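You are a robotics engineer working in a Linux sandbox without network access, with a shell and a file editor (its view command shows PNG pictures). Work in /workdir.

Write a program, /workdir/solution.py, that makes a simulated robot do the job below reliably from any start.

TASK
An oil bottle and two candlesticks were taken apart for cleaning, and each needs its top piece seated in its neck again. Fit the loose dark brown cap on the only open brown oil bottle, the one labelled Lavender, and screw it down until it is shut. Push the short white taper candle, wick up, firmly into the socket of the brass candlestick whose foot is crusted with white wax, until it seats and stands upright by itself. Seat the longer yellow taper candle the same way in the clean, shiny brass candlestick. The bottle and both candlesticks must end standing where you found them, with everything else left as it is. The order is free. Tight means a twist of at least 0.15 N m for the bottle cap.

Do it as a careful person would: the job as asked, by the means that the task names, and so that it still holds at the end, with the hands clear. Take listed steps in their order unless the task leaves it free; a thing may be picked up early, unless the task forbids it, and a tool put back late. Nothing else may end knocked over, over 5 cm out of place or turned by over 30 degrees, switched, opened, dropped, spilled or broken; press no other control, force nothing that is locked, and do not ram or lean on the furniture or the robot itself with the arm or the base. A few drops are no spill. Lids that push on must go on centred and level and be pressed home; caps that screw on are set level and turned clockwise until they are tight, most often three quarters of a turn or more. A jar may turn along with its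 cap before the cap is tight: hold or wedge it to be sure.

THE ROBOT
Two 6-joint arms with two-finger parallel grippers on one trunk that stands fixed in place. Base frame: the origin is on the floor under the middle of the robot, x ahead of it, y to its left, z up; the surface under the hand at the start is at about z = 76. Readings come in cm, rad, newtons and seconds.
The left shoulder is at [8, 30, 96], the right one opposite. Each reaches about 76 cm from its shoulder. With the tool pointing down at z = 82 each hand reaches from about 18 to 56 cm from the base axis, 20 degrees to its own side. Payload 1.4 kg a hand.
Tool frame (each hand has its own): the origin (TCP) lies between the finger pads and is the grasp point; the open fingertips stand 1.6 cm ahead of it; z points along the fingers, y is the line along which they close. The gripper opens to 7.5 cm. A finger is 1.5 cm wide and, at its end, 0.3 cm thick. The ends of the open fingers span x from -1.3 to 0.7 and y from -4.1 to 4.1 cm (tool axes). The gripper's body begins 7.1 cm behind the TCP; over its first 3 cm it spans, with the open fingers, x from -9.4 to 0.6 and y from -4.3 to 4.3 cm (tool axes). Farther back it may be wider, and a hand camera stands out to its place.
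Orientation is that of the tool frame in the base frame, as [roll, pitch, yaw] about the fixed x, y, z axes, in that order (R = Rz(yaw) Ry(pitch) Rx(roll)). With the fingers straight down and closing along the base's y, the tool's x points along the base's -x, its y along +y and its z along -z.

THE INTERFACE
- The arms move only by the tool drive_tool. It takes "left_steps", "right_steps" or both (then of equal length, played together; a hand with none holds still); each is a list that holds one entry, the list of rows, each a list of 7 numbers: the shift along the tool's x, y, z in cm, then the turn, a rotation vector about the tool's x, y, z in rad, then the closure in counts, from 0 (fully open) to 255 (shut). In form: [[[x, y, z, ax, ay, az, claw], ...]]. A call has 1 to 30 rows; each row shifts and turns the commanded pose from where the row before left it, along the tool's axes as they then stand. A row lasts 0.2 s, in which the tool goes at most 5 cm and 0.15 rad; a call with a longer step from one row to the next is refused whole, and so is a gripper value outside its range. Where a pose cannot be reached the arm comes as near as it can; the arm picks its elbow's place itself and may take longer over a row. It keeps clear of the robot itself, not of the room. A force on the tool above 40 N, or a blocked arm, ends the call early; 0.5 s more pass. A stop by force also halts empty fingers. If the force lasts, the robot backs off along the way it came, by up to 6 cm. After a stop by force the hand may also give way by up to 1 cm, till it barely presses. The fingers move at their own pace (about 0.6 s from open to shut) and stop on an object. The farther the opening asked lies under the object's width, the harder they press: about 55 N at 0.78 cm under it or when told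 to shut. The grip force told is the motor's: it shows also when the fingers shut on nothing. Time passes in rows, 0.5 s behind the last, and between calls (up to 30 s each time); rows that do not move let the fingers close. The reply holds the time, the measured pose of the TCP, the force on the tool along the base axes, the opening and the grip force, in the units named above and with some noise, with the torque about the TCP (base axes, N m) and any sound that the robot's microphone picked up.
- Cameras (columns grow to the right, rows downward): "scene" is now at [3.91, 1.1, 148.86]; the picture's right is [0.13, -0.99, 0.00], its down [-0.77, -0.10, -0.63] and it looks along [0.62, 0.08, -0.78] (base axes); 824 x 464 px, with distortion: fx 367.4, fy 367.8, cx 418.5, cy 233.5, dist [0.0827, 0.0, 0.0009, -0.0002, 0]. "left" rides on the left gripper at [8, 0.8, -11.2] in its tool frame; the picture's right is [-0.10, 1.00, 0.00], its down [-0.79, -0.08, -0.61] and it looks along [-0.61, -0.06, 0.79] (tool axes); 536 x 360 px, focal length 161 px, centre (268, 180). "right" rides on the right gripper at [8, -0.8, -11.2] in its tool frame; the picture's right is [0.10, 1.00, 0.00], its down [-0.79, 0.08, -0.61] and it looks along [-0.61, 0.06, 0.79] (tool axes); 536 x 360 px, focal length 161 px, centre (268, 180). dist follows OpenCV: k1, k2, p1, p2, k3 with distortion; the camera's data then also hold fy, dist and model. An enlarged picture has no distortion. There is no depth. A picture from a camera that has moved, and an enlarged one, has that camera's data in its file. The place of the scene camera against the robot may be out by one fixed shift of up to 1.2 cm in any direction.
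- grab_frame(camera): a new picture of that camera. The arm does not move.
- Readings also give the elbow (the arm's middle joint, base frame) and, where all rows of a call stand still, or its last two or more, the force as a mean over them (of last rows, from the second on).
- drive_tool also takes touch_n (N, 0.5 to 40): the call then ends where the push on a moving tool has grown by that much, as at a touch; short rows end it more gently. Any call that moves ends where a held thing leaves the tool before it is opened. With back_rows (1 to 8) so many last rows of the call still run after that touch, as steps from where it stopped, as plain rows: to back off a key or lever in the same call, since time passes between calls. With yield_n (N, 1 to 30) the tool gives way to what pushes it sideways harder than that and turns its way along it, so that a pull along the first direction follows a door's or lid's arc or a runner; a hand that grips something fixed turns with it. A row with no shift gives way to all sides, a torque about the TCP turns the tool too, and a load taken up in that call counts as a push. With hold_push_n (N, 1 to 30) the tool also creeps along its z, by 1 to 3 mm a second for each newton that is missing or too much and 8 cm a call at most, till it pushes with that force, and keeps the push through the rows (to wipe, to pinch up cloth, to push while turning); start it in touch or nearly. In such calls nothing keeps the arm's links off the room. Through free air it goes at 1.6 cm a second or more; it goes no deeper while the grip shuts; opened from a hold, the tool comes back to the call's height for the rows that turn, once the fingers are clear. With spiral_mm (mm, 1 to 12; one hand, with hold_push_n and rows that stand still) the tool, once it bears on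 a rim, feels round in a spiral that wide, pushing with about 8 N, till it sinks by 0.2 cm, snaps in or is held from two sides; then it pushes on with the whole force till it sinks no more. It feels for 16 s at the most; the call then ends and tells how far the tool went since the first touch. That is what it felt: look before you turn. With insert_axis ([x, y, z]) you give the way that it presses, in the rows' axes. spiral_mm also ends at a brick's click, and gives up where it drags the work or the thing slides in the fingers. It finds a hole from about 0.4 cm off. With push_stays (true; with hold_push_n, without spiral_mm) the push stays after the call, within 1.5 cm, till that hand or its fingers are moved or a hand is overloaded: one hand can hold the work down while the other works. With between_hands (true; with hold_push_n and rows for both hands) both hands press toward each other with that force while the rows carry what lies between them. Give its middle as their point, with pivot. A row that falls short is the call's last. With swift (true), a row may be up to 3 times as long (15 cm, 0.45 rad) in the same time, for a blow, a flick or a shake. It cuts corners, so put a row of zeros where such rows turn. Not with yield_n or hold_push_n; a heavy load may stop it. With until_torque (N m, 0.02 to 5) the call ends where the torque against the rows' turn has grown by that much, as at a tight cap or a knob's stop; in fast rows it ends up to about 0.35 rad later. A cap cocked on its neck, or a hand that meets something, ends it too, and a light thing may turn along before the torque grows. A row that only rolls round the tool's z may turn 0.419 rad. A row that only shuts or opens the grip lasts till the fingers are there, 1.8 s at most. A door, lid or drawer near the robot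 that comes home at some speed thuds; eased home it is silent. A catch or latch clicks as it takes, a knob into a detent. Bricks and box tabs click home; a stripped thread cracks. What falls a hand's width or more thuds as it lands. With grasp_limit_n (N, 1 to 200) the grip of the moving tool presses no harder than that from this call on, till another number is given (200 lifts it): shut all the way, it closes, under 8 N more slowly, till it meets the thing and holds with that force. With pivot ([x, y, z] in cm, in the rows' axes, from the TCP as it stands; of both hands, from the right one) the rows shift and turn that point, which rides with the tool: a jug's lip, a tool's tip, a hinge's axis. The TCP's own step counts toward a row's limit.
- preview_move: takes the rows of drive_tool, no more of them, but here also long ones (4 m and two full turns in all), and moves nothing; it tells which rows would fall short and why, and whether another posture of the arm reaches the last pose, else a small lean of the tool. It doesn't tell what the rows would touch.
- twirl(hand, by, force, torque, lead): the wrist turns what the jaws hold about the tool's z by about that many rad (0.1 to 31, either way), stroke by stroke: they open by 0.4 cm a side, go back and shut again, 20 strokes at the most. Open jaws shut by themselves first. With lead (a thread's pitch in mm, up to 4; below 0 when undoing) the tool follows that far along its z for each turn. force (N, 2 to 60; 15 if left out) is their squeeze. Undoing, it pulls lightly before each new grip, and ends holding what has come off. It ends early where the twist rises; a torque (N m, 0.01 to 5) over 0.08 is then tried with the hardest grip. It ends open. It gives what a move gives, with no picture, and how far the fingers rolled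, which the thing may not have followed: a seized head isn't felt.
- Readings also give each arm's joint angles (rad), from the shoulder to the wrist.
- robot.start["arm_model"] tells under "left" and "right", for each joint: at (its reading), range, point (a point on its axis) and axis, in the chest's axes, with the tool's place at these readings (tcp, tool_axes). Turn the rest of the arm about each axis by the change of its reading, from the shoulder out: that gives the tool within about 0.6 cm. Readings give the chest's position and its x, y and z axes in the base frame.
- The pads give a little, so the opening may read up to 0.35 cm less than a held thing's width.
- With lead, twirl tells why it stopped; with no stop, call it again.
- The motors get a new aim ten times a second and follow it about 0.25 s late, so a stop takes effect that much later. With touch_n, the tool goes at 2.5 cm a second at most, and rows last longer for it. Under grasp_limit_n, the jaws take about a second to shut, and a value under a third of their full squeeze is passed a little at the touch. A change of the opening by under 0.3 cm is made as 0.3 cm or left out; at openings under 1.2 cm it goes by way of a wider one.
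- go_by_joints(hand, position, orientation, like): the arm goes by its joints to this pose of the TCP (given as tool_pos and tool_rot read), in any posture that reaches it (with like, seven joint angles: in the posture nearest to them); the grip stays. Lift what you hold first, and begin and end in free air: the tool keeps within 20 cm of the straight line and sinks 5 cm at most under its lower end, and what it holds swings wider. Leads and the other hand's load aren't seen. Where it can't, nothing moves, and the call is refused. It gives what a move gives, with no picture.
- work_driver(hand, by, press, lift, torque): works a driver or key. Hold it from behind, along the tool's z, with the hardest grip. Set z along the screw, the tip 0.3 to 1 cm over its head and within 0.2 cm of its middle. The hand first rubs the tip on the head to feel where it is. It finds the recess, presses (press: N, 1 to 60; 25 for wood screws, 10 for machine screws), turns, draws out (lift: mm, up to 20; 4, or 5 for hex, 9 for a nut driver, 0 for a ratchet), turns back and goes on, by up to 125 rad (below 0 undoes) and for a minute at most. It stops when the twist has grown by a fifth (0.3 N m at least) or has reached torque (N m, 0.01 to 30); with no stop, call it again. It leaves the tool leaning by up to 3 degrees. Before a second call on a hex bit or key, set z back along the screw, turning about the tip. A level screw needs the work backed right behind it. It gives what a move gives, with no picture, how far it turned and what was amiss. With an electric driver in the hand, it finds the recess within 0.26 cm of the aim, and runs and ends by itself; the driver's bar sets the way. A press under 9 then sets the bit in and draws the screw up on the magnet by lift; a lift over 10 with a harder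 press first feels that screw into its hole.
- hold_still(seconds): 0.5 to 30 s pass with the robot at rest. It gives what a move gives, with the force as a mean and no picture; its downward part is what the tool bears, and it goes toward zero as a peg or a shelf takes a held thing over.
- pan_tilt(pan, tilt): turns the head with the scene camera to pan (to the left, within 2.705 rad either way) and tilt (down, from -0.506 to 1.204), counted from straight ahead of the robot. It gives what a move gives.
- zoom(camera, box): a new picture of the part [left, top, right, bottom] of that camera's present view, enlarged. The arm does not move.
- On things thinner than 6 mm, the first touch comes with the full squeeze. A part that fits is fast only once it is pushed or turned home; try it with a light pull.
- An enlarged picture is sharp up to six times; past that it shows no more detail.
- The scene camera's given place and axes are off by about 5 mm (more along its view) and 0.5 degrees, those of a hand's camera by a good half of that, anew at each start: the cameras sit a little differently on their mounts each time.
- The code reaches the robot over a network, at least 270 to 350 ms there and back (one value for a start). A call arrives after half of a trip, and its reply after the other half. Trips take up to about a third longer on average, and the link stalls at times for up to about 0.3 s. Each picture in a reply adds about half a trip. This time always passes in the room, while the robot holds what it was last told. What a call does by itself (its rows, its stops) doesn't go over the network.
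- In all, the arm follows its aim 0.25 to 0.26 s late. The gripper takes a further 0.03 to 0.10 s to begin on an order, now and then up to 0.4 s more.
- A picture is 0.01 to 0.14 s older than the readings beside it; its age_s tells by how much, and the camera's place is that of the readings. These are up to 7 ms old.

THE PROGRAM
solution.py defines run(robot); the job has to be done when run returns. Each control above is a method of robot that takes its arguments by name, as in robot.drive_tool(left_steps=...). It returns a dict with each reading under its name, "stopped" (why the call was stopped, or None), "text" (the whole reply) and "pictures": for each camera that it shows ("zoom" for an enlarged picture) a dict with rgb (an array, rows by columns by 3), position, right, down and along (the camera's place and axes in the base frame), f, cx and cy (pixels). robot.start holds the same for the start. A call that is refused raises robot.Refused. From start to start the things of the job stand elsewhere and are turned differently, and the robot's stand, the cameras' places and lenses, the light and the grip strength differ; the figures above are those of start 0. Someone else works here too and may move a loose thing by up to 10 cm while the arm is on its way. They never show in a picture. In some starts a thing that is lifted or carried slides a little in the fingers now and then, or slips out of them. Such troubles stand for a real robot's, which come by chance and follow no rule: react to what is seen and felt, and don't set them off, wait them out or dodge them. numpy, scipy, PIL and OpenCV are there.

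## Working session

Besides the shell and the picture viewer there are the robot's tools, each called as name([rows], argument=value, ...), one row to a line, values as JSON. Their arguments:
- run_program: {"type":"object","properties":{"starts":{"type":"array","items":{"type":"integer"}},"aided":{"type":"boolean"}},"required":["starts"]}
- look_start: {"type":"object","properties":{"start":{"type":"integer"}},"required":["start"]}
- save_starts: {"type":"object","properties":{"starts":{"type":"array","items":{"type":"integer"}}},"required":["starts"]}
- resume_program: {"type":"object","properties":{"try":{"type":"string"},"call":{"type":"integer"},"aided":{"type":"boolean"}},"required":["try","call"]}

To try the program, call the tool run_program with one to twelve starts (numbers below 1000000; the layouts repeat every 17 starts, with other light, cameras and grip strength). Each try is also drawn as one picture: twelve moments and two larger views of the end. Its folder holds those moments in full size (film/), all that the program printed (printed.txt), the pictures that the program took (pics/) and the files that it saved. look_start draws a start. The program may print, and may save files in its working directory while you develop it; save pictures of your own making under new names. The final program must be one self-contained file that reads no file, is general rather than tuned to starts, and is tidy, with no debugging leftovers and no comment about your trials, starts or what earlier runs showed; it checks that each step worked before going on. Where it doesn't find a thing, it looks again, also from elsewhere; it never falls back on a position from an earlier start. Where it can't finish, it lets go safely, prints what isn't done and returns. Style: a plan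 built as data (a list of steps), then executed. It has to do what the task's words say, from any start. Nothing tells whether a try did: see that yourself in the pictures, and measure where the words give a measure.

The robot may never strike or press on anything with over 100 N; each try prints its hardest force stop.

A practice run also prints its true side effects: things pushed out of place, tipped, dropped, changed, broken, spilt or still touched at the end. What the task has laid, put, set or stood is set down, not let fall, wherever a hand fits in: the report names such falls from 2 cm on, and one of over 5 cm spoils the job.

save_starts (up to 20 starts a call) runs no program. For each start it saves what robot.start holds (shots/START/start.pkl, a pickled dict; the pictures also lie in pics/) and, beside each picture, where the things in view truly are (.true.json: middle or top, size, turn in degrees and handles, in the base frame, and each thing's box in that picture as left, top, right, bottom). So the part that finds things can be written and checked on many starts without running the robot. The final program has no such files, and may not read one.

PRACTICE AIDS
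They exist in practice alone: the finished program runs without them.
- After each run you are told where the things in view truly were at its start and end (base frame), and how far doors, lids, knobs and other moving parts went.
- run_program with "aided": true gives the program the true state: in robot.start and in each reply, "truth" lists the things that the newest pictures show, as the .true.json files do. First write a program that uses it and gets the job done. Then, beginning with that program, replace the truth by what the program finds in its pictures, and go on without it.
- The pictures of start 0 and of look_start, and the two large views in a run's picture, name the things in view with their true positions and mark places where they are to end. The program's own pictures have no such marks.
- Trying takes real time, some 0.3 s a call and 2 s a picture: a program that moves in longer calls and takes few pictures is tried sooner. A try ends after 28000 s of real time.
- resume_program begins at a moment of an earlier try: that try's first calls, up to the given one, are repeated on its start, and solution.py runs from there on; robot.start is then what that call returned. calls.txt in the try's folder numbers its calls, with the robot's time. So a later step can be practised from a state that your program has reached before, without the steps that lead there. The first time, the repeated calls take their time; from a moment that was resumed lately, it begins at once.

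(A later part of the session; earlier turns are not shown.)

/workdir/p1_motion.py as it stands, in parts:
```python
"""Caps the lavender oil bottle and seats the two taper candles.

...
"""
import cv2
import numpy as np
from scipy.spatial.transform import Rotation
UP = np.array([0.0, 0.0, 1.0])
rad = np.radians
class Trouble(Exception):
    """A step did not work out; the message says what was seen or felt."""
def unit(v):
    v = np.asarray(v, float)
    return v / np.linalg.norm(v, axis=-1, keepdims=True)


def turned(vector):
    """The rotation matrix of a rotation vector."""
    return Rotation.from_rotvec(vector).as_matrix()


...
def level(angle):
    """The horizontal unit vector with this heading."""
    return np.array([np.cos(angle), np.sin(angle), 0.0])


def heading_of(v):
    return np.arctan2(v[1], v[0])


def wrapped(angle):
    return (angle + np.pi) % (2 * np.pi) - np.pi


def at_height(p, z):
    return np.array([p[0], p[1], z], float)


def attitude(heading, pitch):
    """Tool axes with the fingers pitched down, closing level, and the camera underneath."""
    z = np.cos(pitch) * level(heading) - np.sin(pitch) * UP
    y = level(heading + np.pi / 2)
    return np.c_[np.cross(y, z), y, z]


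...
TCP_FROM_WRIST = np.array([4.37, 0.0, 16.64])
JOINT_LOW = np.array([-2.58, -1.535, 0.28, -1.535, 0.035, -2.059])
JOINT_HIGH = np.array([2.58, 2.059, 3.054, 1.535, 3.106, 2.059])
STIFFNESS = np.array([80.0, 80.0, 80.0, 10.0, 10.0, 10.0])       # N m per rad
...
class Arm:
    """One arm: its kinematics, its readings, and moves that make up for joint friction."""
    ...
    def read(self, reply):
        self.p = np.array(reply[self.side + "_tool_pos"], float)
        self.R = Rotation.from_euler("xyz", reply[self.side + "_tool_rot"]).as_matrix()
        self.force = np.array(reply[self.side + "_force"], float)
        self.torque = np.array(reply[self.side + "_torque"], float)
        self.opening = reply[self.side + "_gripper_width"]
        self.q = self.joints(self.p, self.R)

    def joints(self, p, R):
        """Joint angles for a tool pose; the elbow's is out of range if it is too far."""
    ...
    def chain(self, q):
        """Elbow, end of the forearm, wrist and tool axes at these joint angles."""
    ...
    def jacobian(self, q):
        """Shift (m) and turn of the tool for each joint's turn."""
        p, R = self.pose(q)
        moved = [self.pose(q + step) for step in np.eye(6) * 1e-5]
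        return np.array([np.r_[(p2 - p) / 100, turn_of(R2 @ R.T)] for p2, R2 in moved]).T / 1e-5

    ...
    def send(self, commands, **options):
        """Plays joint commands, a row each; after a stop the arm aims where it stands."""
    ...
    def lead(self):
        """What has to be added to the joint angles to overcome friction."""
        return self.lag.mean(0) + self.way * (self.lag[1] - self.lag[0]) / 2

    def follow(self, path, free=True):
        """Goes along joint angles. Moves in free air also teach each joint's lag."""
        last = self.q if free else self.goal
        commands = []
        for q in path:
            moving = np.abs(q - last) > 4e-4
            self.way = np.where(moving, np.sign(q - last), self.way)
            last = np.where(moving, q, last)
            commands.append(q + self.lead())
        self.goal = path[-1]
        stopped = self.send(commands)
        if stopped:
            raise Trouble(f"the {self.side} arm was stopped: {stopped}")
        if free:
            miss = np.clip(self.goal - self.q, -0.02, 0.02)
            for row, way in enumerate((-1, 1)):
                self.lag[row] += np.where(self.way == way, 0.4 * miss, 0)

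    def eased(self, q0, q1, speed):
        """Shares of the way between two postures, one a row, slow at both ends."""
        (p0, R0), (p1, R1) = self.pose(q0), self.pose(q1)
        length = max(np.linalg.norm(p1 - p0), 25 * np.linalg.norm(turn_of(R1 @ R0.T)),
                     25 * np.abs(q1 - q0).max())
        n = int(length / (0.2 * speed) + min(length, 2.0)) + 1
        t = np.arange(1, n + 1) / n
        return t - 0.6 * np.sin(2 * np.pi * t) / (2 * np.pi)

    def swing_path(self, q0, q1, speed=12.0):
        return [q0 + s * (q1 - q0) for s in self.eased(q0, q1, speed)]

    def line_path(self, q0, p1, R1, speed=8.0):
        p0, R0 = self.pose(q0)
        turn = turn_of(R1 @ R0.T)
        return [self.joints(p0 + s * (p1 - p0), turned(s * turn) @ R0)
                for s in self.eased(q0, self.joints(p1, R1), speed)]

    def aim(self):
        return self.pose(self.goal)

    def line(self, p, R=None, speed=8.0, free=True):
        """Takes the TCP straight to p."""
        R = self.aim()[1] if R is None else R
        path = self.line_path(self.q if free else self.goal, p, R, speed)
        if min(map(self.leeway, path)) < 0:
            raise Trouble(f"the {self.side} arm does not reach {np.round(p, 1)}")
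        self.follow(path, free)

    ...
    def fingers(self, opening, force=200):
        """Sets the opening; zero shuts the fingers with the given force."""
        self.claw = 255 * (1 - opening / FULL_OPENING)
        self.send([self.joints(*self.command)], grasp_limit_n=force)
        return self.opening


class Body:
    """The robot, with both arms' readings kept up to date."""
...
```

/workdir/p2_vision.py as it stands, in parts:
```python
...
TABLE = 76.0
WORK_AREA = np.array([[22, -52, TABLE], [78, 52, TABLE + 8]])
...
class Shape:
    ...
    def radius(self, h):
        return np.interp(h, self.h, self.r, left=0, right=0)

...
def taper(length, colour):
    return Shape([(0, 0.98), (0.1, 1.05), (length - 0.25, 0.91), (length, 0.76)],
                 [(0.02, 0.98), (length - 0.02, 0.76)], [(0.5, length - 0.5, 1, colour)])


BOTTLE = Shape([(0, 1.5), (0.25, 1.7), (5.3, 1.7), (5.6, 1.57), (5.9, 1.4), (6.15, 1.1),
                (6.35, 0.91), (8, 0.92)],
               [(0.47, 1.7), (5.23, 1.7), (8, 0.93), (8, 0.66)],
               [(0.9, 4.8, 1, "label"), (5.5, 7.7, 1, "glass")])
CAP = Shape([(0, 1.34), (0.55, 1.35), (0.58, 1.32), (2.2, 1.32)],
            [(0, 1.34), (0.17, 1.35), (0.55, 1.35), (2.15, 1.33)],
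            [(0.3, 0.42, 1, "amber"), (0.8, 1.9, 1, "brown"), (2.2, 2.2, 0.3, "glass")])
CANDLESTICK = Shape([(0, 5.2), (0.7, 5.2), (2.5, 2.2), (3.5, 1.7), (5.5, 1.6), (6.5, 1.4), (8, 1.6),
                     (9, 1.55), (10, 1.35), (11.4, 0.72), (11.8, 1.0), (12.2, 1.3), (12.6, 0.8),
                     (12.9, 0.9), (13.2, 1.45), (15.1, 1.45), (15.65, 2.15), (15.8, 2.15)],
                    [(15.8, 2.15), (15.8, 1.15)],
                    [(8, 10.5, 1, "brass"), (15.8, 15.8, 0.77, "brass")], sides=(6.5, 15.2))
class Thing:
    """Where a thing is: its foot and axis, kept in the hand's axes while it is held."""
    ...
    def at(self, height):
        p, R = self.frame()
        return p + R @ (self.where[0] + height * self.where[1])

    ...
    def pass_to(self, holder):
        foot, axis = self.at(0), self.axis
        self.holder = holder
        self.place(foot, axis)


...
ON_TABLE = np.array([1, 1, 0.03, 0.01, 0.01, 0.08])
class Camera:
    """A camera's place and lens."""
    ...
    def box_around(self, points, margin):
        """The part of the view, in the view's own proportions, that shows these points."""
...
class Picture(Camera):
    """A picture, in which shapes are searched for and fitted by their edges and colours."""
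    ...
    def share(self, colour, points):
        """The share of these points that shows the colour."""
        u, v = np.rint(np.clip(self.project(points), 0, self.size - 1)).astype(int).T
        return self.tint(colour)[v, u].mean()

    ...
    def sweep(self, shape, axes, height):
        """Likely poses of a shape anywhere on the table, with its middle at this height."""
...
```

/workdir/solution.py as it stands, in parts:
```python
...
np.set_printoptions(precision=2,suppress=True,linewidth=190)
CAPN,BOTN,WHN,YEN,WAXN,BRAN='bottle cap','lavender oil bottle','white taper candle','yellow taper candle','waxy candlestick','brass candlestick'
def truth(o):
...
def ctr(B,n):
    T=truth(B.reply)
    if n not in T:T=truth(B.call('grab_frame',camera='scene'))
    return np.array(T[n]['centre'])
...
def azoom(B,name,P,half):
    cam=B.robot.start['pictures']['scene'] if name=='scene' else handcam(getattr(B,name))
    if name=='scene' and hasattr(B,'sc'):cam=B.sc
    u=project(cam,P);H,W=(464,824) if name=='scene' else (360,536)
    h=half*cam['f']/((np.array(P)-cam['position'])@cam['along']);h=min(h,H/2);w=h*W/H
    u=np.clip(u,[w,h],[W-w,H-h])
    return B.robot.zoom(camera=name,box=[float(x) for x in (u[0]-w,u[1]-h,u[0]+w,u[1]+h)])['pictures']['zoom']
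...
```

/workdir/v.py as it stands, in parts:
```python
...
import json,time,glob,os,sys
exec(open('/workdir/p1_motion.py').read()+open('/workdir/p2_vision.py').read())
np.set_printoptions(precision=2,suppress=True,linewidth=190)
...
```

```bash
cd /workdir && cat >> p2_vision.py <<'EOF'


def doubt(shift, tilt):
    """How far a pose may be off, in cm and degrees."""
    return np.r_[[shift] * 3, [rad(tilt)] * 3]


class Eyes:
    """The three cameras. An arm stands for its hand's camera, None for the head's."""

    SURE = 0.4

    def __init__(self, body):
        self.body = body
        pictures = body.robot.start["pictures"]
        self.cameras = {arm: Camera(pictures[arm.side]) for arm in (body.left, body.right)}
        self.mounts = {arm: ((camera.eye - arm.p) @ arm.R, arm.R.T @ camera.axes)
                       for arm, camera in self.cameras.items()}
        self.cameras[None] = Camera(pictures["scene"])

    def turn_head(self, pan, tilt):
        self.body.call("pan_tilt", pan=pan, tilt=tilt)
        reply = self.body.call("grab_frame", camera="scene")
        self.cameras[None] = Camera(reply["pictures"]["scene"])

    def picture(self, arm, points, margin):
        """An enlarged picture that shows these points with a margin around them."""
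        camera = self.cameras[arm]
        if arm:
            place, axes = self.mounts[arm]
            camera.eye, camera.axes = arm.p + arm.R @ place, arm.R @ axes
        reply = self.body.call("zoom", camera=arm.side if arm else "scene",
                               box=camera.box_around(np.array(points), margin))
        return Picture(reply["pictures"]["zoom"])

    def find(self, picture, thing, doubt, others=()):
        """Updates a thing's place from the picture, if it is there."""
        score, foot, axis = picture.locate(thing.shape, thing.at(0), thing.axis, doubt, others)
        if score < self.SURE:
            raise Trouble(f"the {thing.name} is not seen where it was")
        thing.place(foot, axis)

    def look(self, arm, thing, doubt, others=()):
        ends = [thing.at(0), thing.at(thing.shape.height)]
        picture = self.picture(arm, ends, thing.shape.r.max() + 2 * doubt[0])
        self.find(picture, thing, doubt, others)

    def confirmed(self, shape, candidates, count):
        """The first candidates that a close look bears out, each with its picture."""
        found = []
        for _, foot, axis in candidates[:count + 3]:
            top = foot + shape.height * axis
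            picture = self.picture(None, [foot, top], shape.r.max() + 1.5)
            poses = [(foot, axis)] if axis[2] > 0.5 else [(foot, axis), (top, -axis)]
            score, foot, axis = max((picture.locate(shape, *pose, ON_TABLE) for pose in poses),
                                    key=lambda fitted: fitted[0])
            if score > self.SURE + 0.05:
                found.append((foot, axis, picture))
            if len(found) == count:
                break
        return found

    def overview(self):
        (x0, y0, z0), (x1, y1, z1) = WORK_AREA
        return self.picture(None, [(x0, y0, z0), (x0, y1, z0), (x1, y0, z1), (x1, y1, z1)], 0)

    def find_standing(self, overview, shape, count=1):
        return self.confirmed(shape, overview.sweep(shape, [UP], TABLE + shape.height / 2), count)

    def find_lying(self, overview, shape):
        axes = [level(angle) for angle in np.arange(18) * np.pi / 18]
        return self.confirmed(shape, overview.sweep(shape, axes, TABLE + shape.r.max()), 1)


def waxiness(foot, _, picture):
    """How much of a candlestick's foot is white."""
    return picture.share("white", np.array([foot + 1.3 * UP + r * level(angle) for r in (2.8, 3.6)
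                                            for angle in np.linspace(0, 2 * np.pi, 40)]))
EOF
cat > p3_job.py <<'EOF'


# ---------------------------------------------------------------- room to move

FINGER_BALLS = np.array([(0, 1.3, 0.3), (0, 0, 0.5), (-1.4, 0, 0.4), (0, -2, 0.7), (-1.6, -2, 0.7),
                         (-3.1, -2, 0.7), (-0.4, -4.4, 1.1), (-2.8, -4.4, 1.1), (-5.1, -4.4, 1.1),
                         (-0.6, -6.3, 1.2), (-4.4, -6.3, 1.2), (-8.3, -6.3, 1.2)])  # x, z, radius
HAND_BALLS = np.array([(x, y, -8.8, 1.9) for x in (-7.8, -4.4, -1) for y in (-3.2, 0, 3.2)]
                      + [(-4.4, 0, -12.5, 3.5), (4, 0, -11.5, 1.2), (8, 0, -11.2, 2.0)])


def arm_balls(arm, q, opening, load=()):
    """Spheres around the fingers, hand, forearm and load at these joint angles."""
    elbow, end, wrist, R = arm.chain(q)
    x, z, r = FINGER_BALLS.T
    balls = np.vstack([np.c_[x, sign * (opening / 2 + r), z, r] for sign in (-1, 1)]
                      + [HAND_BALLS, *load])
    balls[:, :3] = wrist + (TCP_FROM_WRIST + balls[:, :3]) @ R.T
    links = np.vstack([wrist, np.linspace(end, elbow, 6)])
    return np.vstack([balls, np.c_[links, np.full(len(links), 4.2)]])


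def gap(balls, others):
    """The least distance between two sets of spheres."""
    apart = np.linalg.norm(balls[:, None, :3] - others[:, :3], axis=-1)
    return (apart - balls[:, None, 3] - others[:, 3]).min()


def swung(start, end):
    """The shortest rotation that takes one direction to another."""
    normal = np.cross(start, end)
    return turned(normal * np.arctan2(np.linalg.norm(normal), start @ end)
                  / (np.linalg.norm(normal) + 1e-12))


def placing(thing, height, point, axis, spin=None):
    """The holder's pose that puts the thing's point at this height there, along that axis."""
    arm = thing.holder
    R = arm.R if spin is None else spin
    R = swung(R @ thing.where[1], axis) @ R
    return point - R @ (thing.where[0] + height * thing.where[1]), R


# ---------------------------------------------------------------- the job

NECK_GRIP, BODY_GRIP, CAP_GRIP, CANDLE_GRIP = 7.9, 1.5, 2.1, 4.7  # above each thing's foot
CAP_LOOSE, CAP_SHUT = 6.8, 6.4  # the cap's rim above the bottle's foot
SOCKET_DEPTH = 2.2
TIGHT = 0.3  # N m
RETRIES = 5

Step = namedtuple("Step", "what action done")


class Job:
    """What is known of the things, and the steps that act on them."""

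    def __init__(self, robot):
        self.body = Body(robot)
        self.eyes = Eyes(self.body)
        self.arms = self.body.left, self.body.right
        self.bottle, self.cap = Thing("oil bottle", BOTTLE), Thing("cap", CAP)
        self.white = Thing("white candle", taper(8.5, "white"))
        self.yellow = Thing("yellow candle", taper(13, "yellow"))
        self.waxy = Thing("waxy candlestick", CANDLESTICK)
        self.shiny = Thing("shiny candlestick", CANDLESTICK)
        self.things = [self.bottle, self.cap, self.white, self.yellow, self.waxy, self.shiny]
        self.capper = self.keeper = self.bottle_place = None
        self.table_reaches = np.inf
        self.fitted, self.tight = set(), False

    # ------------------------------------------------------------ moving about

    def other(self, arm):
        return self.arms[arm is self.arms[0]]

    def load(self, arm):
        """Spheres around what the arm holds, in its tool's axes."""
        balls = [thing.balls() for thing in self.things if thing.holder is arm]
        return [np.c_[(b[:, :3] - arm.p) @ arm.R, b[:, 3]] for b in balls]

    def obstacles(self, arm, but=None):
        other = self.other(arm)
        return np.vstack([arm_balls(other, other.q, other.opening)]
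                         + [thing.balls() for thing in self.things
                            if thing.where and thing.holder is not arm and thing is not but])

    @staticmethod
    def room(arm, q, obstacles, opening, load=()):
        balls = arm_balls(arm, q, opening, load)
        bulky = balls[balls[:, 3] > 0.6]
        return min(gap(balls, obstacles), (bulky[:, 2] - bulky[:, 3]).min() - TABLE + 0.5)

    def travel(self, arm, p, R, speed=14.0):
        """Swings the arm to a pose by the first way that keeps clear of everything."""
        goal = arm.joints(p, R)
        if arm.leeway(goal) < 0:
            raise Trouble(f"the {arm.side} arm does not reach {np.round(p, 1)}")
        obstacles, load = self.obstacles(arm), self.load(arm)

        def room(path):
            return min(self.room(arm, q, obstacles, arm.opening, load) for q in path)

        def aside(p, R, up, back):
            q = arm.joints(p + up * UP - back * unit(at_height(p - arm.base, 0)), R)
            return np.clip(q, JOINT_LOW + 0.1, JOINT_HIGH - 0.1)

        ways = [[]]
        for up, back in ((4, 0), (3, 7), (9, 0), (9, 9), (16, 4), (16, 14)):
            first, last = aside(arm.p, arm.R, up, back), aside(p, R, up, back)
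            ways += [[first], [last], [first, last]]
        wanted, paths = min(2.5, room([arm.q, goal])) - 0.3, []
        for way in ways:
            stops = [arm.q, *way, goal]
            paths.append([q for a, b in zip(stops, stops[1:]) for q in arm.swing_path(a, b, speed)])
            if room(paths[-1]) >= wanted:
                break
        path = max(paths, key=room)
        if room(path) < min(wanted, 0.3):
            raise Trouble(f"the {arm.side} arm has no clear way to {np.round(p, 1)}")
        arm.follow(path)

    def park(self, arm):
        """Takes an empty hand out to its side, out of the head's view of the things."""
        heading = rad(50) * arm.sign
        p = at_height(arm.base + 32 * level(heading), TABLE + 22)
        if np.linalg.norm(arm.p - p) > 3:
            self.travel(arm, p, attitude(heading, rad(70)), 20)

    def let_go(self, arm, opening, back=6.0):
        for thing in self.things:
            if thing.holder is arm:
                thing.pass_to(None)
        arm.fingers(opening)
        arm.line(arm.p - back * arm.R[:, 2], arm.R, speed=6)

    def grip_cost(self, arm, p, R, opening, obstacles):
        """What speaks against a grip: joints near their limits, and things in the way."""
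        qs = [arm.joints(at, R) for at in (p, p - 6 * R[:, 2], p + 3 * UP)]
        leeway = min(map(arm.leeway, qs))
        if leeway < 0.1:
            return np.inf
        room = min(self.room(arm, q, obstacles, opening) for q in qs)
        return 20 * max(0, 0.25 - leeway) + 5 * max(0, 1.5 - room) + (50 if room < 0 else 0)

    def upright_grip(self, arm, thing, height, steepest, opening):
        """The best attitude for taking a standing thing from above."""
        p, obstacles = thing.at(height), self.obstacles(arm, but=thing)
        options = [((steepest - pitch) / 10 + abs(turn) / 15,
                    attitude(heading_of(p - arm.base) + rad(turn), rad(pitch)))
                   for pitch in range(steepest, 29, -5) for turn in (0, -15, 15, -30, 30, -50, 50)]
        cost, R = min(((cost + self.grip_cost(arm, p, R, opening, obstacles), R)
                       for cost, R in options), key=lambda option: option[0])
        if cost > 50:
            raise Trouble(f"there is no way to take the {thing.name}")
        return R

    def take(self, arm, thing, grip, opening, force, width, standoff=6.0, others=()):
        """Closes in on a thing by sight and grips it; grip() gives the pose for where it is."""
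        arm.fingers(opening)
        p, R = grip()
        self.travel(arm, p - standoff * R[:, 2], R)
        self.eyes.look(arm, thing, doubt(1.3, 4), others)
        p, R = grip()
        arm.follow(arm.line_path(arm.q, p - 0.6 * standoff * R[:, 2], R)
                   + arm.line_path(arm.joints(p - 0.6 * standoff * R[:, 2], R), p, R, 5))
        self.eyes.look(arm, thing, doubt(0.4, 3), others)
        p, R = grip()
        if np.linalg.norm(p - arm.p) > 0.15:
            arm.line(p, R, speed=3)
        self.shut_on(arm, thing, force, width)

    @staticmethod
    def shut_on(arm, thing, force, width):
        if abs(arm.fingers(0, force) - width) > 0.45:
            raise Trouble(f"the fingers shut to {arm.opening:.1f} cm, not on the {thing.name}")
        thing.pass_to(arm)

    @staticmethod
    def still_held(thing):
        if thing.holder.opening < 1:
            raise Trouble(f"the {thing.name} has slipped from the fingers")

    # ------------------------------------------------------------ finding

    def survey(self):
        """Finds all that is loose on the table; what is missed is sought from other angles."""
        for arm in self.arms:
            if not self.load(arm):
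                self.park(arm)
        missing = [thing for thing in self.things if not thing.holder and thing not in self.fitted]
        for pan, tilt in ((0, 0.98), (0.3, 0.9), (-0.3, 1.1)):
            self.eyes.turn_head(pan, tilt)
            overview = self.eyes.overview()
            found = {}
            if self.waxy in missing:
                sticks = self.eyes.find_standing(overview, CANDLESTICK, 2)
                if len(sticks) == 2:
                    found[self.shiny], found[self.waxy] = sorted(sticks, key=lambda s: waxiness(*s))
            for thing in missing:
                if thing in (self.bottle, self.cap):
                    found.update(zip([thing], self.eyes.find_standing(overview, thing.shape)))
                elif thing in (self.white, self.yellow):
                    found.update(zip([thing], self.eyes.find_lying(overview, thing.shape)))
            for thing, (foot, axis, _) in found.items():
                thing.place(foot, axis)
                self.table_reaches = min(self.table_reaches, foot[0], thing.at(thing.shape.height)[0])
            missing = [thing for thing in missing if thing not in found]
            if not missing:
                return
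        for thing in missing:
            thing.where = None

    @staticmethod
    def need(*things):
        for thing in things:
            if not thing.where:
                raise Trouble(f"the {thing.name} was not found")

    # ------------------------------------------------------------ fitting one thing to another

    def hook(self, piece, base, lean, moves, margin):
        """Brings a held piece over the base's mouth, leaning, and works it in.

        moves: (forward, up, share of the lean, rows) for the piece's foot, from the mouth.
        The low edge catches first, centres the piece as it slides, and then it is set straight.
        """
        arm, spin = piece.holder, piece.holder.aim()[1]
        across = spin[:, 1]

        def pose(forward, up, share):
            ahead = unit(np.cross(across, base.axis))
            foot = base.at(base.shape.height) + forward * ahead + up * base.axis
            return placing(piece, 0, foot, turned(share * lean * across) @ base.axis, spin)

        start = np.array(moves[0][:3], float)
        arm.line(*pose(start[0], 2.5, 1))
        for look in range(4):
            self.still_held(piece)
            mouth = base.at(base.shape.height)
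            picture = self.eyes.picture(arm, [mouth - 5 * base.axis, piece.at(min(
                piece.shape.height, 5))], margin)
            self.eyes.find(picture, piece, doubt(0.3 if look else 0.5, 3 if look else 6))
            self.eyes.find(picture, base, doubt(0.3 if look else 1.2, 3), [piece])
            p, R = pose(*start)
            miss = piece.at(0) - (p + R @ piece.where[0])
            if look and abs(miss @ across) < 0.12 and np.linalg.norm(miss) < 0.3:
                break
            arm.line(p, R, speed=3)
        path = []
        for *end, rows in moves[1:]:
            path += [arm.joints(*pose(*key)) for key in np.linspace(start, end, rows + 1)[1:]]
            start = end
        return path

    # ------------------------------------------------------------ the bottle

    def holding_point(self):
        """Where the bottle is held in the air, within easy reach of both hands."""
        return np.array([35.4, 16.4 * self.capper.sign, TABLE + 12.5])

    def over_bottle(self, R):
        """That attitude, turned to the heading at which the two hands clear each other."""
        return turned((rad(-27) * self.capper.sign - heading_of(R[:, 1]) + np.pi / 2) * UP) @ R

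    def lift_bottle(self):
        bottle = self.bottle
        self.need(bottle, self.cap)
        if not self.capper:
            self.capper = min(self.arms, key=lambda arm: max(
                np.linalg.norm(bottle.at(0) - arm.base), np.linalg.norm(self.cap.at(0) - arm.base) + 12))
            self.keeper = self.other(self.capper)
        arm = self.capper
        R = self.upright_grip(arm, bottle, NECK_GRIP, 65, 5.5)
        self.take(arm, bottle, lambda: (bottle.at(NECK_GRIP), swung(UP, bottle.axis) @ R),
                  5.5, 40, 1.85)
        self.bottle_place = self.bottle_place or (bottle.at(0), bottle.axis, arm.R)
        arm.line(arm.p + 3 * UP, speed=5)

    def hand_over(self):
        bottle, arm, keeper = self.bottle, self.capper, self.keeper
        R = self.over_bottle(self.bottle_place[2])
        self.travel(arm, *placing(bottle, BODY_GRIP, self.holding_point(), UP, R), speed=10)
        self.still_held(bottle)
        R = attitude(rad(60) * arm.sign, rad(3))
        self.take(keeper, bottle,
                  lambda: (bottle.at(BODY_GRIP) - 0.5 * R[:, 2], swung(UP, bottle.axis) @ R),
                  7.5, 200, 3.3, standoff=7)
        self.let_go(arm, 4.5)

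    def lift_cap(self):
        cap, arm, keeper = self.cap, self.capper, self.keeper
        R = attitude(rad(20) * arm.sign, rad(3))
        aside = np.array([38, -20 * arm.sign, TABLE + 21])
        self.travel(keeper, *placing(self.bottle, BODY_GRIP, aside, UP, R), speed=10)
        self.need(cap)
        R = self.upright_grip(arm, cap, CAP_GRIP, 75, 5)
        self.take(arm, cap, lambda: (cap.at(CAP_GRIP), swung(UP, cap.axis) @ R), 5, 25, 2.6)
        arm.line(arm.p + 4 * UP, speed=5)

    def fit_cap(self):
        cap, bottle, arm, keeper = self.cap, self.bottle, self.capper, self.keeper
        hold, R = self.holding_point(), self.over_bottle(arm.R)
        above = hold + (BOTTLE.height - BODY_GRIP + 3.5) * UP
        if np.linalg.norm(bottle.at(BODY_GRIP) - hold) > 3:
            self.travel(arm, *placing(cap, 0, above + [-2, 7 * arm.sign, 0], UP, R))
            self.travel(keeper, *placing(bottle, BODY_GRIP, hold, UP,
                                         attitude(rad(60) * arm.sign, rad(3))), speed=10)
        self.travel(arm, *placing(cap, 0, above, UP, R), speed=8)
        moves = [(-0.5, 0.9, 1, 0), (-0.5, -0.3, 1, 4), (0.7, -0.4, 1, 5), (0.7, -0.8, -0.2, 7),
                 (0, -1.0, 0, 3), (0, -1.5, 0, 3)]
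        for _ in range(4):
            path, height = self.hook(cap, bottle, rad(-14), moves, 1.5), keeper.p[2]
            arm.follow(path, free=False)
            if height - keeper.p[2] < 0.85:
                break
            arm.line(arm.p + 3 * UP, speed=4)
        else:
            raise Trouble("the cap does not go onto the neck")
        cap.pass_to(keeper)
        self.fitted.add(cap)
        arm.fingers(4.4)
        if self.cap_height(arm) > CAP_LOOSE + 0.6:
            raise Trouble("the cap is not down on the neck")

    def cap_height(self, arm):
        """Looks at the capped bottle and tells how high the cap's rim is above its foot."""
        cap, bottle = self.cap, self.bottle
        picture = self.eyes.picture(arm, [bottle.at(2), bottle.at(9.3)], 2.2)
        cap.place(bottle.at(CAP_LOOSE), bottle.axis)
        self.eyes.find(picture, cap, doubt(0.5, 4))
        self.eyes.find(picture, bottle, doubt(0.5, 3), [cap])
        return (cap.at(0) - bottle.at(0)) @ bottle.axis

    def screw_cap(self):
        cap, bottle, arm = self.cap, self.bottle, self.capper
        first = rad(70) if arm.sign > 0 else rad(118)

        def posture(heading, press):
            R = swung(UP, bottle.axis) @ attitude(heading, rad(76))
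            return arm.joints(cap.at(CAP_GRIP) - press * bottle.axis, R)

        def arc(start, end, press):
            rows = int(abs(end - start) / 0.14) + 2
            return [posture(heading, press) for heading in np.linspace(start, end, rows)[1:]]

        for _ in range(8):
            heading = wrapped(heading_of(arm.R[:, 1]) - np.pi / 2)
            arm.follow(arm.swing_path(arm.q, posture(heading, 0)) + arc(heading, first, 0))
            height = self.cap_height(arm)
            arm.line(*arm.pose(posture(first, 0)), speed=3)
            if abs(arm.fingers(0, 20) - 2.6) > 0.45:
                raise Trouble("the fingers have missed the cap")
            arm.follow([posture(first, 0.3), posture(first, 0.5)], free=False)
            arm.twist(arc(first, first - rad(188), 0.5), TIGHT)
            twist = arm.torque @ bottle.axis
            arm.fingers(4.4)
            if twist > 0.8 * TIGHT and self.cap_height(arm) < CAP_SHUT + 0.2:
                self.tight = True
                return
        raise Trouble("the cap does not get tight")

    def take_back(self):
        bottle, cap, arm, keeper = self.bottle, self.cap, self.capper, self.keeper
        R = self.over_bottle(self.bottle_place[2])
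        R = attitude(heading_of(R[:, 1]) - np.pi / 2, np.arcsin(-R[2, 2]))
        heading = wrapped(heading_of(arm.R[:, 1]) - np.pi / 2)
        arm.line(arm.p + 4 * bottle.axis)
        arm.follow([arm.joints(arm.p, attitude(h, rad(76))) for h in
                    np.linspace(heading, heading_of(R[:, 1]) - np.pi / 2, 14)])
        self.take(arm, cap, lambda: (cap.at(CAP_GRIP - 0.4), swung(UP, bottle.axis) @ R),
                  5.5, 200, 2.6, standoff=4)
        self.cap_height(arm)
        bottle.pass_to(arm)
        self.let_go(keeper, 7.5, back=8)
        self.park(keeper)

    def put_back(self):
        bottle, arm = self.bottle, self.capper
        foot, axis, R = self.bottle_place
        self.travel(arm, *placing(bottle, 0, foot + 2.5 * UP, axis, R), speed=10)
        self.still_held(bottle)
        self.cap_height(arm)
        arm.line(*placing(bottle, 0, foot - 0.3 * UP, axis, R), speed=3, free=False)
        self.let_go(arm, 5.5)
        self.cap_height(arm)
        self.fitted.add(bottle)

    # ------------------------------------------------------------ the candles

    def arm_for(self, candle, stick):
        self.need(candle, stick)
        return candle.holder or min(self.arms, key=lambda arm: sum(
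            np.linalg.norm(thing.middle - arm.base) for thing in (candle, stick)))

    @staticmethod
    def raising_grip(foot, axis):
        """The grip on a lying candle from which the wrist can stand it wick up."""
        return foot + CANDLE_GRIP * axis + 0.75 * UP, attitude(heading_of(axis), rad(110))

    def lies_ready(self, candle, stick):
        if candle.holder or candle in self.fitted:
            return True
        arm = self.arm_for(candle, stick)
        return self.grip_cost(arm, *self.raising_grip(candle.at(0), candle.axis), 5,
                              self.obstacles(arm, but=candle)) < 6

    def best_lie(self, arm, candle):
        """A grip on the candle and a free place where it can be laid ready for raising."""
        obstacles, half = self.obstacles(arm, but=candle), candle.shape.height / 2
        wick = heading_of(candle.axis)
        grips = [((90 - pitch) / 10 + abs(along) + self.grip_cost(
                      arm, candle.at(half + along) + 0.75 * UP,
                      attitude(wick + flip, rad(pitch)), 4.5, obstacles), along, flip, rad(pitch))
                 for pitch in (90, 80, 70, 60, 50) for flip in (0, np.pi) for along in (0, -2, 2)]
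        places = []
        for x, y, heading in product((4, 7, 10), (0, -5, 5, -10, 10), (85, -85, 70, -70, 100, -100)):
            middle = np.array([self.table_reaches + x, candle.middle[1] + y, candle.middle[2]])
            axis = level(rad(heading))
            body = np.array([np.r_[middle + h * axis, 1.1] for h in np.linspace(-half, half, 9)])
            cost = self.grip_cost(arm, *self.raising_grip(middle - half * axis, axis), 5, obstacles)
            cost += 3 * max(0, 3.5 - gap(body, obstacles)) + abs(x - 7) / 6 + abs(y) / 5
            places.append((cost + abs(abs(heading) - 85) / 30, middle, axis))
        options = []
        for (cost, along, flip, pitch), (more, middle, axis) in product(
                sorted(grips)[:8], sorted(places, key=lambda place: place[0])[:16]):
            p, R = middle + along * axis + 0.75 * UP, attitude(heading_of(axis) + flip, pitch)
            options.append((cost + more + self.grip_cost(arm, p, R, 4.5, obstacles),
                            along, flip, pitch, p, R))
        cost, *best = min(options, key=lambda option: option[0])
        if cost > 50:
            raise Trouble(f"there is no way to turn the {candle.name}")
        return best

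    def turn_candle(self, candle, stick):
        arm = self.arm_for(candle, stick)
        self.park(self.other(arm))
        along, flip, pitch, p, R = self.best_lie(arm, candle)
        height = candle.shape.height / 2 + along
        self.take(arm, candle, lambda: (candle.at(height) + 0.75 * UP,
                                        attitude(heading_of(candle.axis) + flip, pitch)),
                  4.5, 200, 1.95)
        p = at_height(p, arm.p[2])
        arm.line(arm.p + 2.5 * UP)
        self.travel(arm, p + 2.5 * UP, R, speed=10)
        self.still_held(candle)
        arm.line(p - 0.1 * UP, speed=4, free=False)
        self.let_go(arm, 4.5)

    def lift_candle(self, candle, stick):
        arm = self.arm_for(candle, stick)
        self.take(arm, candle, lambda: self.raising_grip(candle.at(0), candle.axis), 5, 200, 1.95)
        arm.line(arm.p + 4 * UP)

    def seat_candle(self, candle, stick):
        arm = self.arm_for(candle, stick)
        heading = heading_of(stick.at(0) - arm.base)
        above = stick.at(CANDLESTICK.height + 3.5)
        R = attitude(heading, rad(20))
        self.travel(arm, *placing(candle, 0, above - 4 * level(heading), UP, R), speed=12)
        moves = [(-0.4, 0.9, 1, 0), (-0.4, -0.45, 1, 5), (0.3, -0.55, 1, 4), (0.25, -0.9, 0, 6),
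                 (0, -1.3, 0, 3)]
        for _ in range(4):
            arm.follow(self.hook(candle, stick, rad(12), moves, 1.5), free=False)
            if arm.p[2] - arm.aim()[0][2] < 0.6:
                break
            arm.line(arm.p + 2 * UP, speed=4)
        else:
            raise Trouble(f"the {candle.name} does not go into its socket")
        floor = stick.at(CANDLESTICK.height - SOCKET_DEPTH)
        arm.line(*placing(candle, 0, floor - 0.2 * UP, stick.axis), speed=2, free=False)
        arm.press(-10 * stick.axis, candle.at(0))
        self.let_go(arm, 5.5, back=7)
        self.fitted.add(candle)

    # ------------------------------------------------------------ the plan

    def plan(self):
        """The job's parts, each with its steps; a step that is done already is passed over."""
        bottle, cap, fitted = self.bottle, self.cap, self.fitted
        parts = [("capping the oil bottle", [
            Step("lift the bottle", self.lift_bottle, lambda: bottle.holder or self.tight),
            Step("hand it over", self.hand_over,
                 lambda: bottle.holder is self.keeper or self.tight),
            Step("lift the cap", self.lift_cap, lambda: cap.holder or cap in fitted),
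            Step("fit the cap", self.fit_cap, lambda: cap in fitted),
            Step("screw it tight", self.screw_cap, lambda: self.tight),
            Step("take the bottle back", self.take_back, lambda: bottle.holder is not self.keeper),
            Step("put it back", self.put_back, lambda: bottle in fitted)])]
        for candle, stick in ((self.white, self.waxy), (self.yellow, self.shiny)):
            parts.append((f"seating the {candle.name}", [
                Step("lay it ready", partial(self.turn_candle, candle, stick),
                     partial(self.lies_ready, candle, stick)),
                Step("lift it", partial(self.lift_candle, candle, stick),
                     lambda candle=candle: candle.holder or candle in fitted),
                Step("seat it", partial(self.seat_candle, candle, stick),
                     lambda candle=candle: candle in fitted)]))
        return parts

    def recover(self):
        """Frees hands that hold nothing, and finds the things anew."""
        for arm in self.arms:
            held = [thing for thing in self.things if thing.holder is arm]
            if held and arm.opening > 1:
                continue
            for thing in held:
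                thing.holder = thing.where = None
            if arm.p[2] < TABLE + 20 or arm.opening < 4:
                self.let_go(arm, max(arm.opening, 5))
        self.survey()

    def carry_out(self, name, steps):
        for _ in range(RETRIES):
            try:
                for step in steps:
                    if not step.done():
                        print(f"{name}: {step.what}")
                        step.action()
                return True
            except Trouble as trouble:
                print(f"{name}: {trouble}")
                self.recover()
        return False


def run(robot):
    job = Job(robot)
    job.survey()
    undone = [name for name, steps in job.plan() if not job.carry_out(name, steps)]
    for arm in job.arms:
        job.park(arm)
    print("Not done: " + ", ".join(undone) if undone else "All done.")
EOF
python3 - <<'EOF'
s=open('p1_motion.py').read()
s=s.replace('import cv2\n','from collections import namedtuple\nfrom functools import partial\nfrom itertools import product\n\nimport cv2\n')
a=s.index('    def follow(');b=s.index('    def eased(')
s=s[:a]+'''    def commands(self, path, last):
        """The commands that take the joints along a path against their friction."""
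        commands = []
        for q in path:
            moving = np.abs(q - last) > 4e-4
            self.way = np.where(moving, np.sign(q - last), self.way)
            last = np.where(moving, q, last)
            commands.append(q + self.lead())
        self.goal = path[-1]
        return commands

    def follow(self, path, free=True):
        """Goes along joint angles. Moves in free air also teach each joint's lag."""
        stopped = self.send(self.commands(path, self.q if free else self.goal))
        if stopped:
            raise Trouble(f"the {self.side} arm was stopped: {stopped}")
        if free:
            miss = np.clip(self.goal - self.q, -0.02, 0.02)
            for row, way in enumerate((-1, 1)):
                self.lag[row] += np.where(self.way == way, 0.4 * miss, 0)

    def twist(self, path, torque):
        """Goes along a turning path until it ends or meets that torque."""
        return self.send(self.commands(path, self.goal), until_torque=torque)

    def press(self, force, point):
        """Bears on a point with this force for a moment, by aiming each joint beyond its place."""
        wrench = np.r_[force, np.cross(point - self.p, force) / 100]
        beyond = self.jacobian(self.q).T @ wrench / STIFFNESS
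        q = self.q
        self.send([q + share * beyond for share in
                   np.r_[np.linspace(0.1, 1, 7), 1, 1, 1, np.linspace(0.8, 0, 5)]])
        self.goal, self.way = q, np.zeros(6)

'''+s[b:]
open('p1_motion.py','w').write(s)
EOF
cat > log.py <<'EOF'


# ======== development logging (not part of the final program)
import pickle,time,traceback,json
np.set_printoptions(precision=2,suppress=True,linewidth=190)
TRUE={'oil bottle':'lavender oil bottle','cap':'bottle cap','white candle':'white taper candle','yellow candle':'yellow taper candle','waxy candlestick':'waxy candlestick','shiny candlestick':'brass candlestick'}
G=dict(n=0,truth={},pic=0,recs=[],job=None)
_call=Body.call
def call(self,control,**a):
    r=_call(self,control,**a);G['n']+=1;G['pic']+=len(r.get('pictures',{}))
    for t in r.get('truth',[]):
        if 'centre' in t and (t['name']!='bottle cap' or t['centre'][0]<76):G['truth'][t['name']]=t
    ex=[l for l in r['text'].split('\n') if l and not l.startswith(('left','right','chest','head','time'))] if control=='drive_tool' else []
    if r.get('stopped') or ex:print('   !',G['n'],r.get('stopped'),ex)
    if control=='zoom':G['raw']=r['pictures']['zoom']
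    return r
Body.call=call
def tr(name):
    t=G['truth'].get(TRUE[name]);return '' if not t else '%s y%d t%d'%(t['centre'],t['yaw'],t['tilt'])
_loc=Picture.locate
def locate(self,shape,foot,axis,d,others=()):
    t=time.time();s,f,a=_loc(self,shape,foot,axis,d,others)
    th=[x for x in G['job'].things if x.shape is shape];th=min(th,key=lambda x:np.linalg.norm(x.at(0)-foot) if x.where else 99)
    m=f+a*shape.height/2;T=G['truth'].get(TRUE[th.name])
    print('   #%d %-13s %.2f mid %s moved %s lean %s turned %.1f | true %s'%(G['n'],th.name[:13],s,m,m-foot-axis*shape.height/2,np.degrees(a[:2]) if a[2]>.7 else np.degrees([heading_of(a),a[2]]),np.degrees(np.linalg.norm(np.cross(a,axis))),tr(th.name)))
    G['recs'].append(dict(n=G['n'],name=th.name,step=G.get('step'),eye=self.eye,f=self.f,foot=foot,axis=axis,doubt=d,others=[(o.name,o.at(0),o.axis) for o in others],out=(s,f,a),true=T))
    return s,f,a
Picture.locate=locate
def wrap(cls,name,post):
    f=getattr(cls,name)
    def g(self,*a,**k):
        r=f(self,*a,**k);post(self,r,*a,**k);return r
    setattr(cls,name,g)
wrap(Arm,'fingers',lambda A,r,o,force=200:o==0 and print('   grip',A.side,A.p,r))
wrap(Arm,'twist',lambda A,r,*a:print('   twist',A.p,'torque',A.torque,'heading',round(np.degrees(wrapped(heading_of(A.R[:,1])-np.pi/2))),A.opening,tr('cap'),tr('oil bottle')))
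wrap(Arm,'press',lambda A,r,*a:print('   pressed',A.p,tr('white candle' if A.sign>0 else 'yellow candle'),tr('waxy candlestick' if A.sign>0 else 'shiny candlestick')))
wrap(Arm,'follow',lambda A,r,path,free=True:free or print('   contact',A.side,A.p,'off',A.p-A.aim()[0],'other',G['job'].other(A).p,*[tr(n) for n in (('cap','oil bottle') if G['job'].bottle.holder else ('white candle','waxy candlestick') if A.sign>0 else ('yellow candle','shiny candlestick'))]))
wrap(Job,'cap_height',lambda J,r,arm:print('   cap height %.2f'%r))
for nm in 'survey lift_bottle hand_over lift_cap fit_cap screw_cap take_back put_back turn_candle lift_candle seat_candle recover'.split():
    def mk(nm,f):
        def g(self,*a):
            G['job']=self;G['step']=nm;print('--',nm,'call',G['n'],'t',self.body.reply['time_s'])
            r=self.body.robot;self.body.robot=None
            pickle.dump(self,open('at%03d.pkl'%G['n'],'wb'));self.body.robot=r
            return f(self,*a)
        return g
    setattr(Job,nm,mk(nm,getattr(Job,nm)))
_run=run
def run(robot):
    try:_run(robot)
    except Exception:traceback.print_exc(file=__import__('sys').stdout)
    pickle.dump(G['recs'],open('recs.pkl','wb'));print('calls',G['n'],'pics',G['pic']);print(' '*2000)
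EOF
sed -i "s/pickle.dump(self,open('at%03d.pkl'%G\['n'\],'wb'));self.body.robot=r/self.body.robot=r/" log.py
cat > build.sh <<'EOF'
#!/bin/bash
cd /workdir
if [ "$1" = final ]; then cat p1_motion.py p2_vision.py p3_job.py > solution.py; else cat p1_motion.py p2_vision.py p3_job.py log.py > solution.py; fi
python3 -m py_compile solution.py
EOF
chmod +x build.sh; ./build.sh; cat t.py
```

```text
import pickle,numpy as np
from p1_motion import *
np.set_printoptions(precision=2,suppress=True,linewidth=190)
class R: start=pickle.load(open('/workdir/shots/0/start.pkl','rb'))
B=Body(R);L,H=B.left,B.right
```

```bash
cd /workdir && cat > dry.py <<'EOF'
# kinematic dry run of the plan: python3 dry.py [moved] 
import sys,json,pickle,time,traceback,io,contextlib
exec(''.join(open(f'/workdir/{f}').read() for f in ('p1_motion.py','p2_vision.py','p3_job.py')))
np.set_printoptions(precision=1,suppress=True,linewidth=190)
TRUE={'oil bottle':'lavender oil bottle','cap':'bottle cap','white candle':'white taper candle','yellow candle':'yellow taper candle','waxy candlestick':'waxy candlestick','shiny candlestick':'brass candlestick'}
class Fake:
    class Refused(Exception):pass
    def __init__(s,k):
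        s.start=pickle.load(open(f'shots/{k}/start.pkl','rb'));s.r={k:v for k,v in s.start.items() if k!='pictures'};s.r['stopped']=None;s.rows=0;s.calls=0;s.tw=0;s.minroom=(9,'')
    def drive_tool(s,**a):
        s.calls+=1;J=s.job
        for arm in J.arms:
            side=arm.side
            if side+'_steps' not in a:continue
            p=np.array(s.r[side+'_tool_pos']);R=Rotation.from_euler('xyz',s.r[side+'_tool_rot']).as_matrix()
            ob=J.obstacles(arm);ld=J.load(arm)
            for row in a[side+'_steps'][0]:
                p=p+R@row[:3];R=R@turned(row[3:6]);s.rows+=1
                q=arm.joints(p,R)
                if arm.leeway(q)<.01:print('LIMIT',side,s.step,q)
            w=7.5*(1-row[6]/255)
            if w<.1:
                th=min((t for t in J.things if t.where),key=lambda t:np.linalg.norm(t.balls()[:,:3]-p,axis=1).min());h=(p-th.at(0))@th.axis
                w=2*float(th.shape.radius(min(h,th.shape.height-.3)))-.05
                if J.cap in J.fitted and side==J.capper.side and J.bottle not in J.fitted:w=2.6
            s.r[side+'_tool_pos']=p;s.r[side+'_tool_rot']=Rotation.from_matrix(R).as_euler('xyz');s.r[side+'_gripper_width']=w
            if 'until_torque' in a:s.tw+=1;s.r[side+'_torque']=[0,0,.4*(s.tw>2)]
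        return dict(s.r)
Arm.lead=lambda s:np.zeros(6)
Eyes.picture=lambda *a:None;Eyes.find=lambda *a:None
def trial(k,moved=None):
    F=Fake(k);J=Job(F);F.job=J;T={}
    base=json.load(open(f'shots/{k}/pics/000_scene.true.json'))['things'];T={t['name']:t for t in base if t['name']!='bottle cap' or t['centre'][0]<70}
    sh=np.array(T['bottle cap']['centre'])-[39,13,77.1]
    C={'white candle':[40.7,30,77]+sh,'yellow candle':[38.5,-21,77]+sh,'waxy candlestick':[56,22,83.9]+sh,'shiny candlestick':[56,-13,83.9]+sh,'cap':T['bottle cap']['centre'],'oil bottle':T['lavender oil bottle']['centre']}
    for t in J.things:
        ax=np.array([-1.,0,0]) if t.name.endswith('candle') else UP;t.place(np.array(C[t.name])-ax*t.shape.height/2,ax)
    J.table_reaches=32+sh[0];note=''
    if moved is not None:
        rng=np.random.default_rng(moved);t=J.things[rng.integers(4)];f,a=t.at(0),t.axis;m=t.middle
        while True:
            m2=m+rng.uniform(5,10)*level(rng.uniform(0,7));a2=turned([0,0,rng.uniform(-.6,.6) if moved%3 else rng.uniform(-3,3)])@a;t.place(m2-a2*t.shape.height/2,a2)
            if min(gap(t.balls(),o.balls()) for o in J.things if o is not t)>.3 and m2[0]>29+sh[0]:break
        note=f'{t.name} -> {m2} {np.degrees(heading_of(a2)):.0f}'
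    def survey():
        for arm in J.arms:
            if not J.load(arm):J.park(arm)
    J.survey=survey
    J.cap_height=lambda arm:(J.cap.place(J.bottle.at(6.4),J.bottle.axis),6.4)[1]
    t0=time.time();F.step='survey';survey();out=[]
    for name,steps in J.plan():
        try:
            for st in steps:
                F.step=st.what
                if not st.done():st.action()
        except Trouble as e:out.append(f'{name}/{st.what}: {e}');break
    if not out:
        for arm in J.arms:J.park(arm)
    print(k,note,'calls',F.calls,'rows',F.rows,'%.1fs'%(time.time()-t0),out or 'ok',flush=True)
if __name__=='__main__':
    if len(sys.argv)>1:
        for m in range(int(sys.argv[1]),int(sys.argv[2])):trial(m%17,m)
    else:
        for k in range(17):trial(k)
EOF
python3 dry.py 2>&1 | cut -c1-200 | uniq | head -60
```

```text
0  calls 107 rows 942 3.3s ok
1  calls 107 rows 964 2.9s ok
2  calls 107 rows 957 2.9s ok
3  calls 108 rows 950 2.9s ok
4  calls 108 rows 959 2.9s ok
5  calls 107 rows 955 2.7s ok
6  calls 107 rows 952 2.7s ok
7  calls 107 rows 985 2.8s ok
8  calls 108 rows 965 2.9s ok
9  calls 109 rows 974 3.1s ok
10  calls 107 rows 969 3.2s ok
11  calls 107 rows 951 3.2s ok
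12  calls 107 rows 952 3.0s ok
13  calls 107 rows 948 2.9s ok
14  calls 107 rows 960 3.1s ok
15  calls 107 rows 972 2.9s ok
16  calls 107 rows 964 3.0s ok
```

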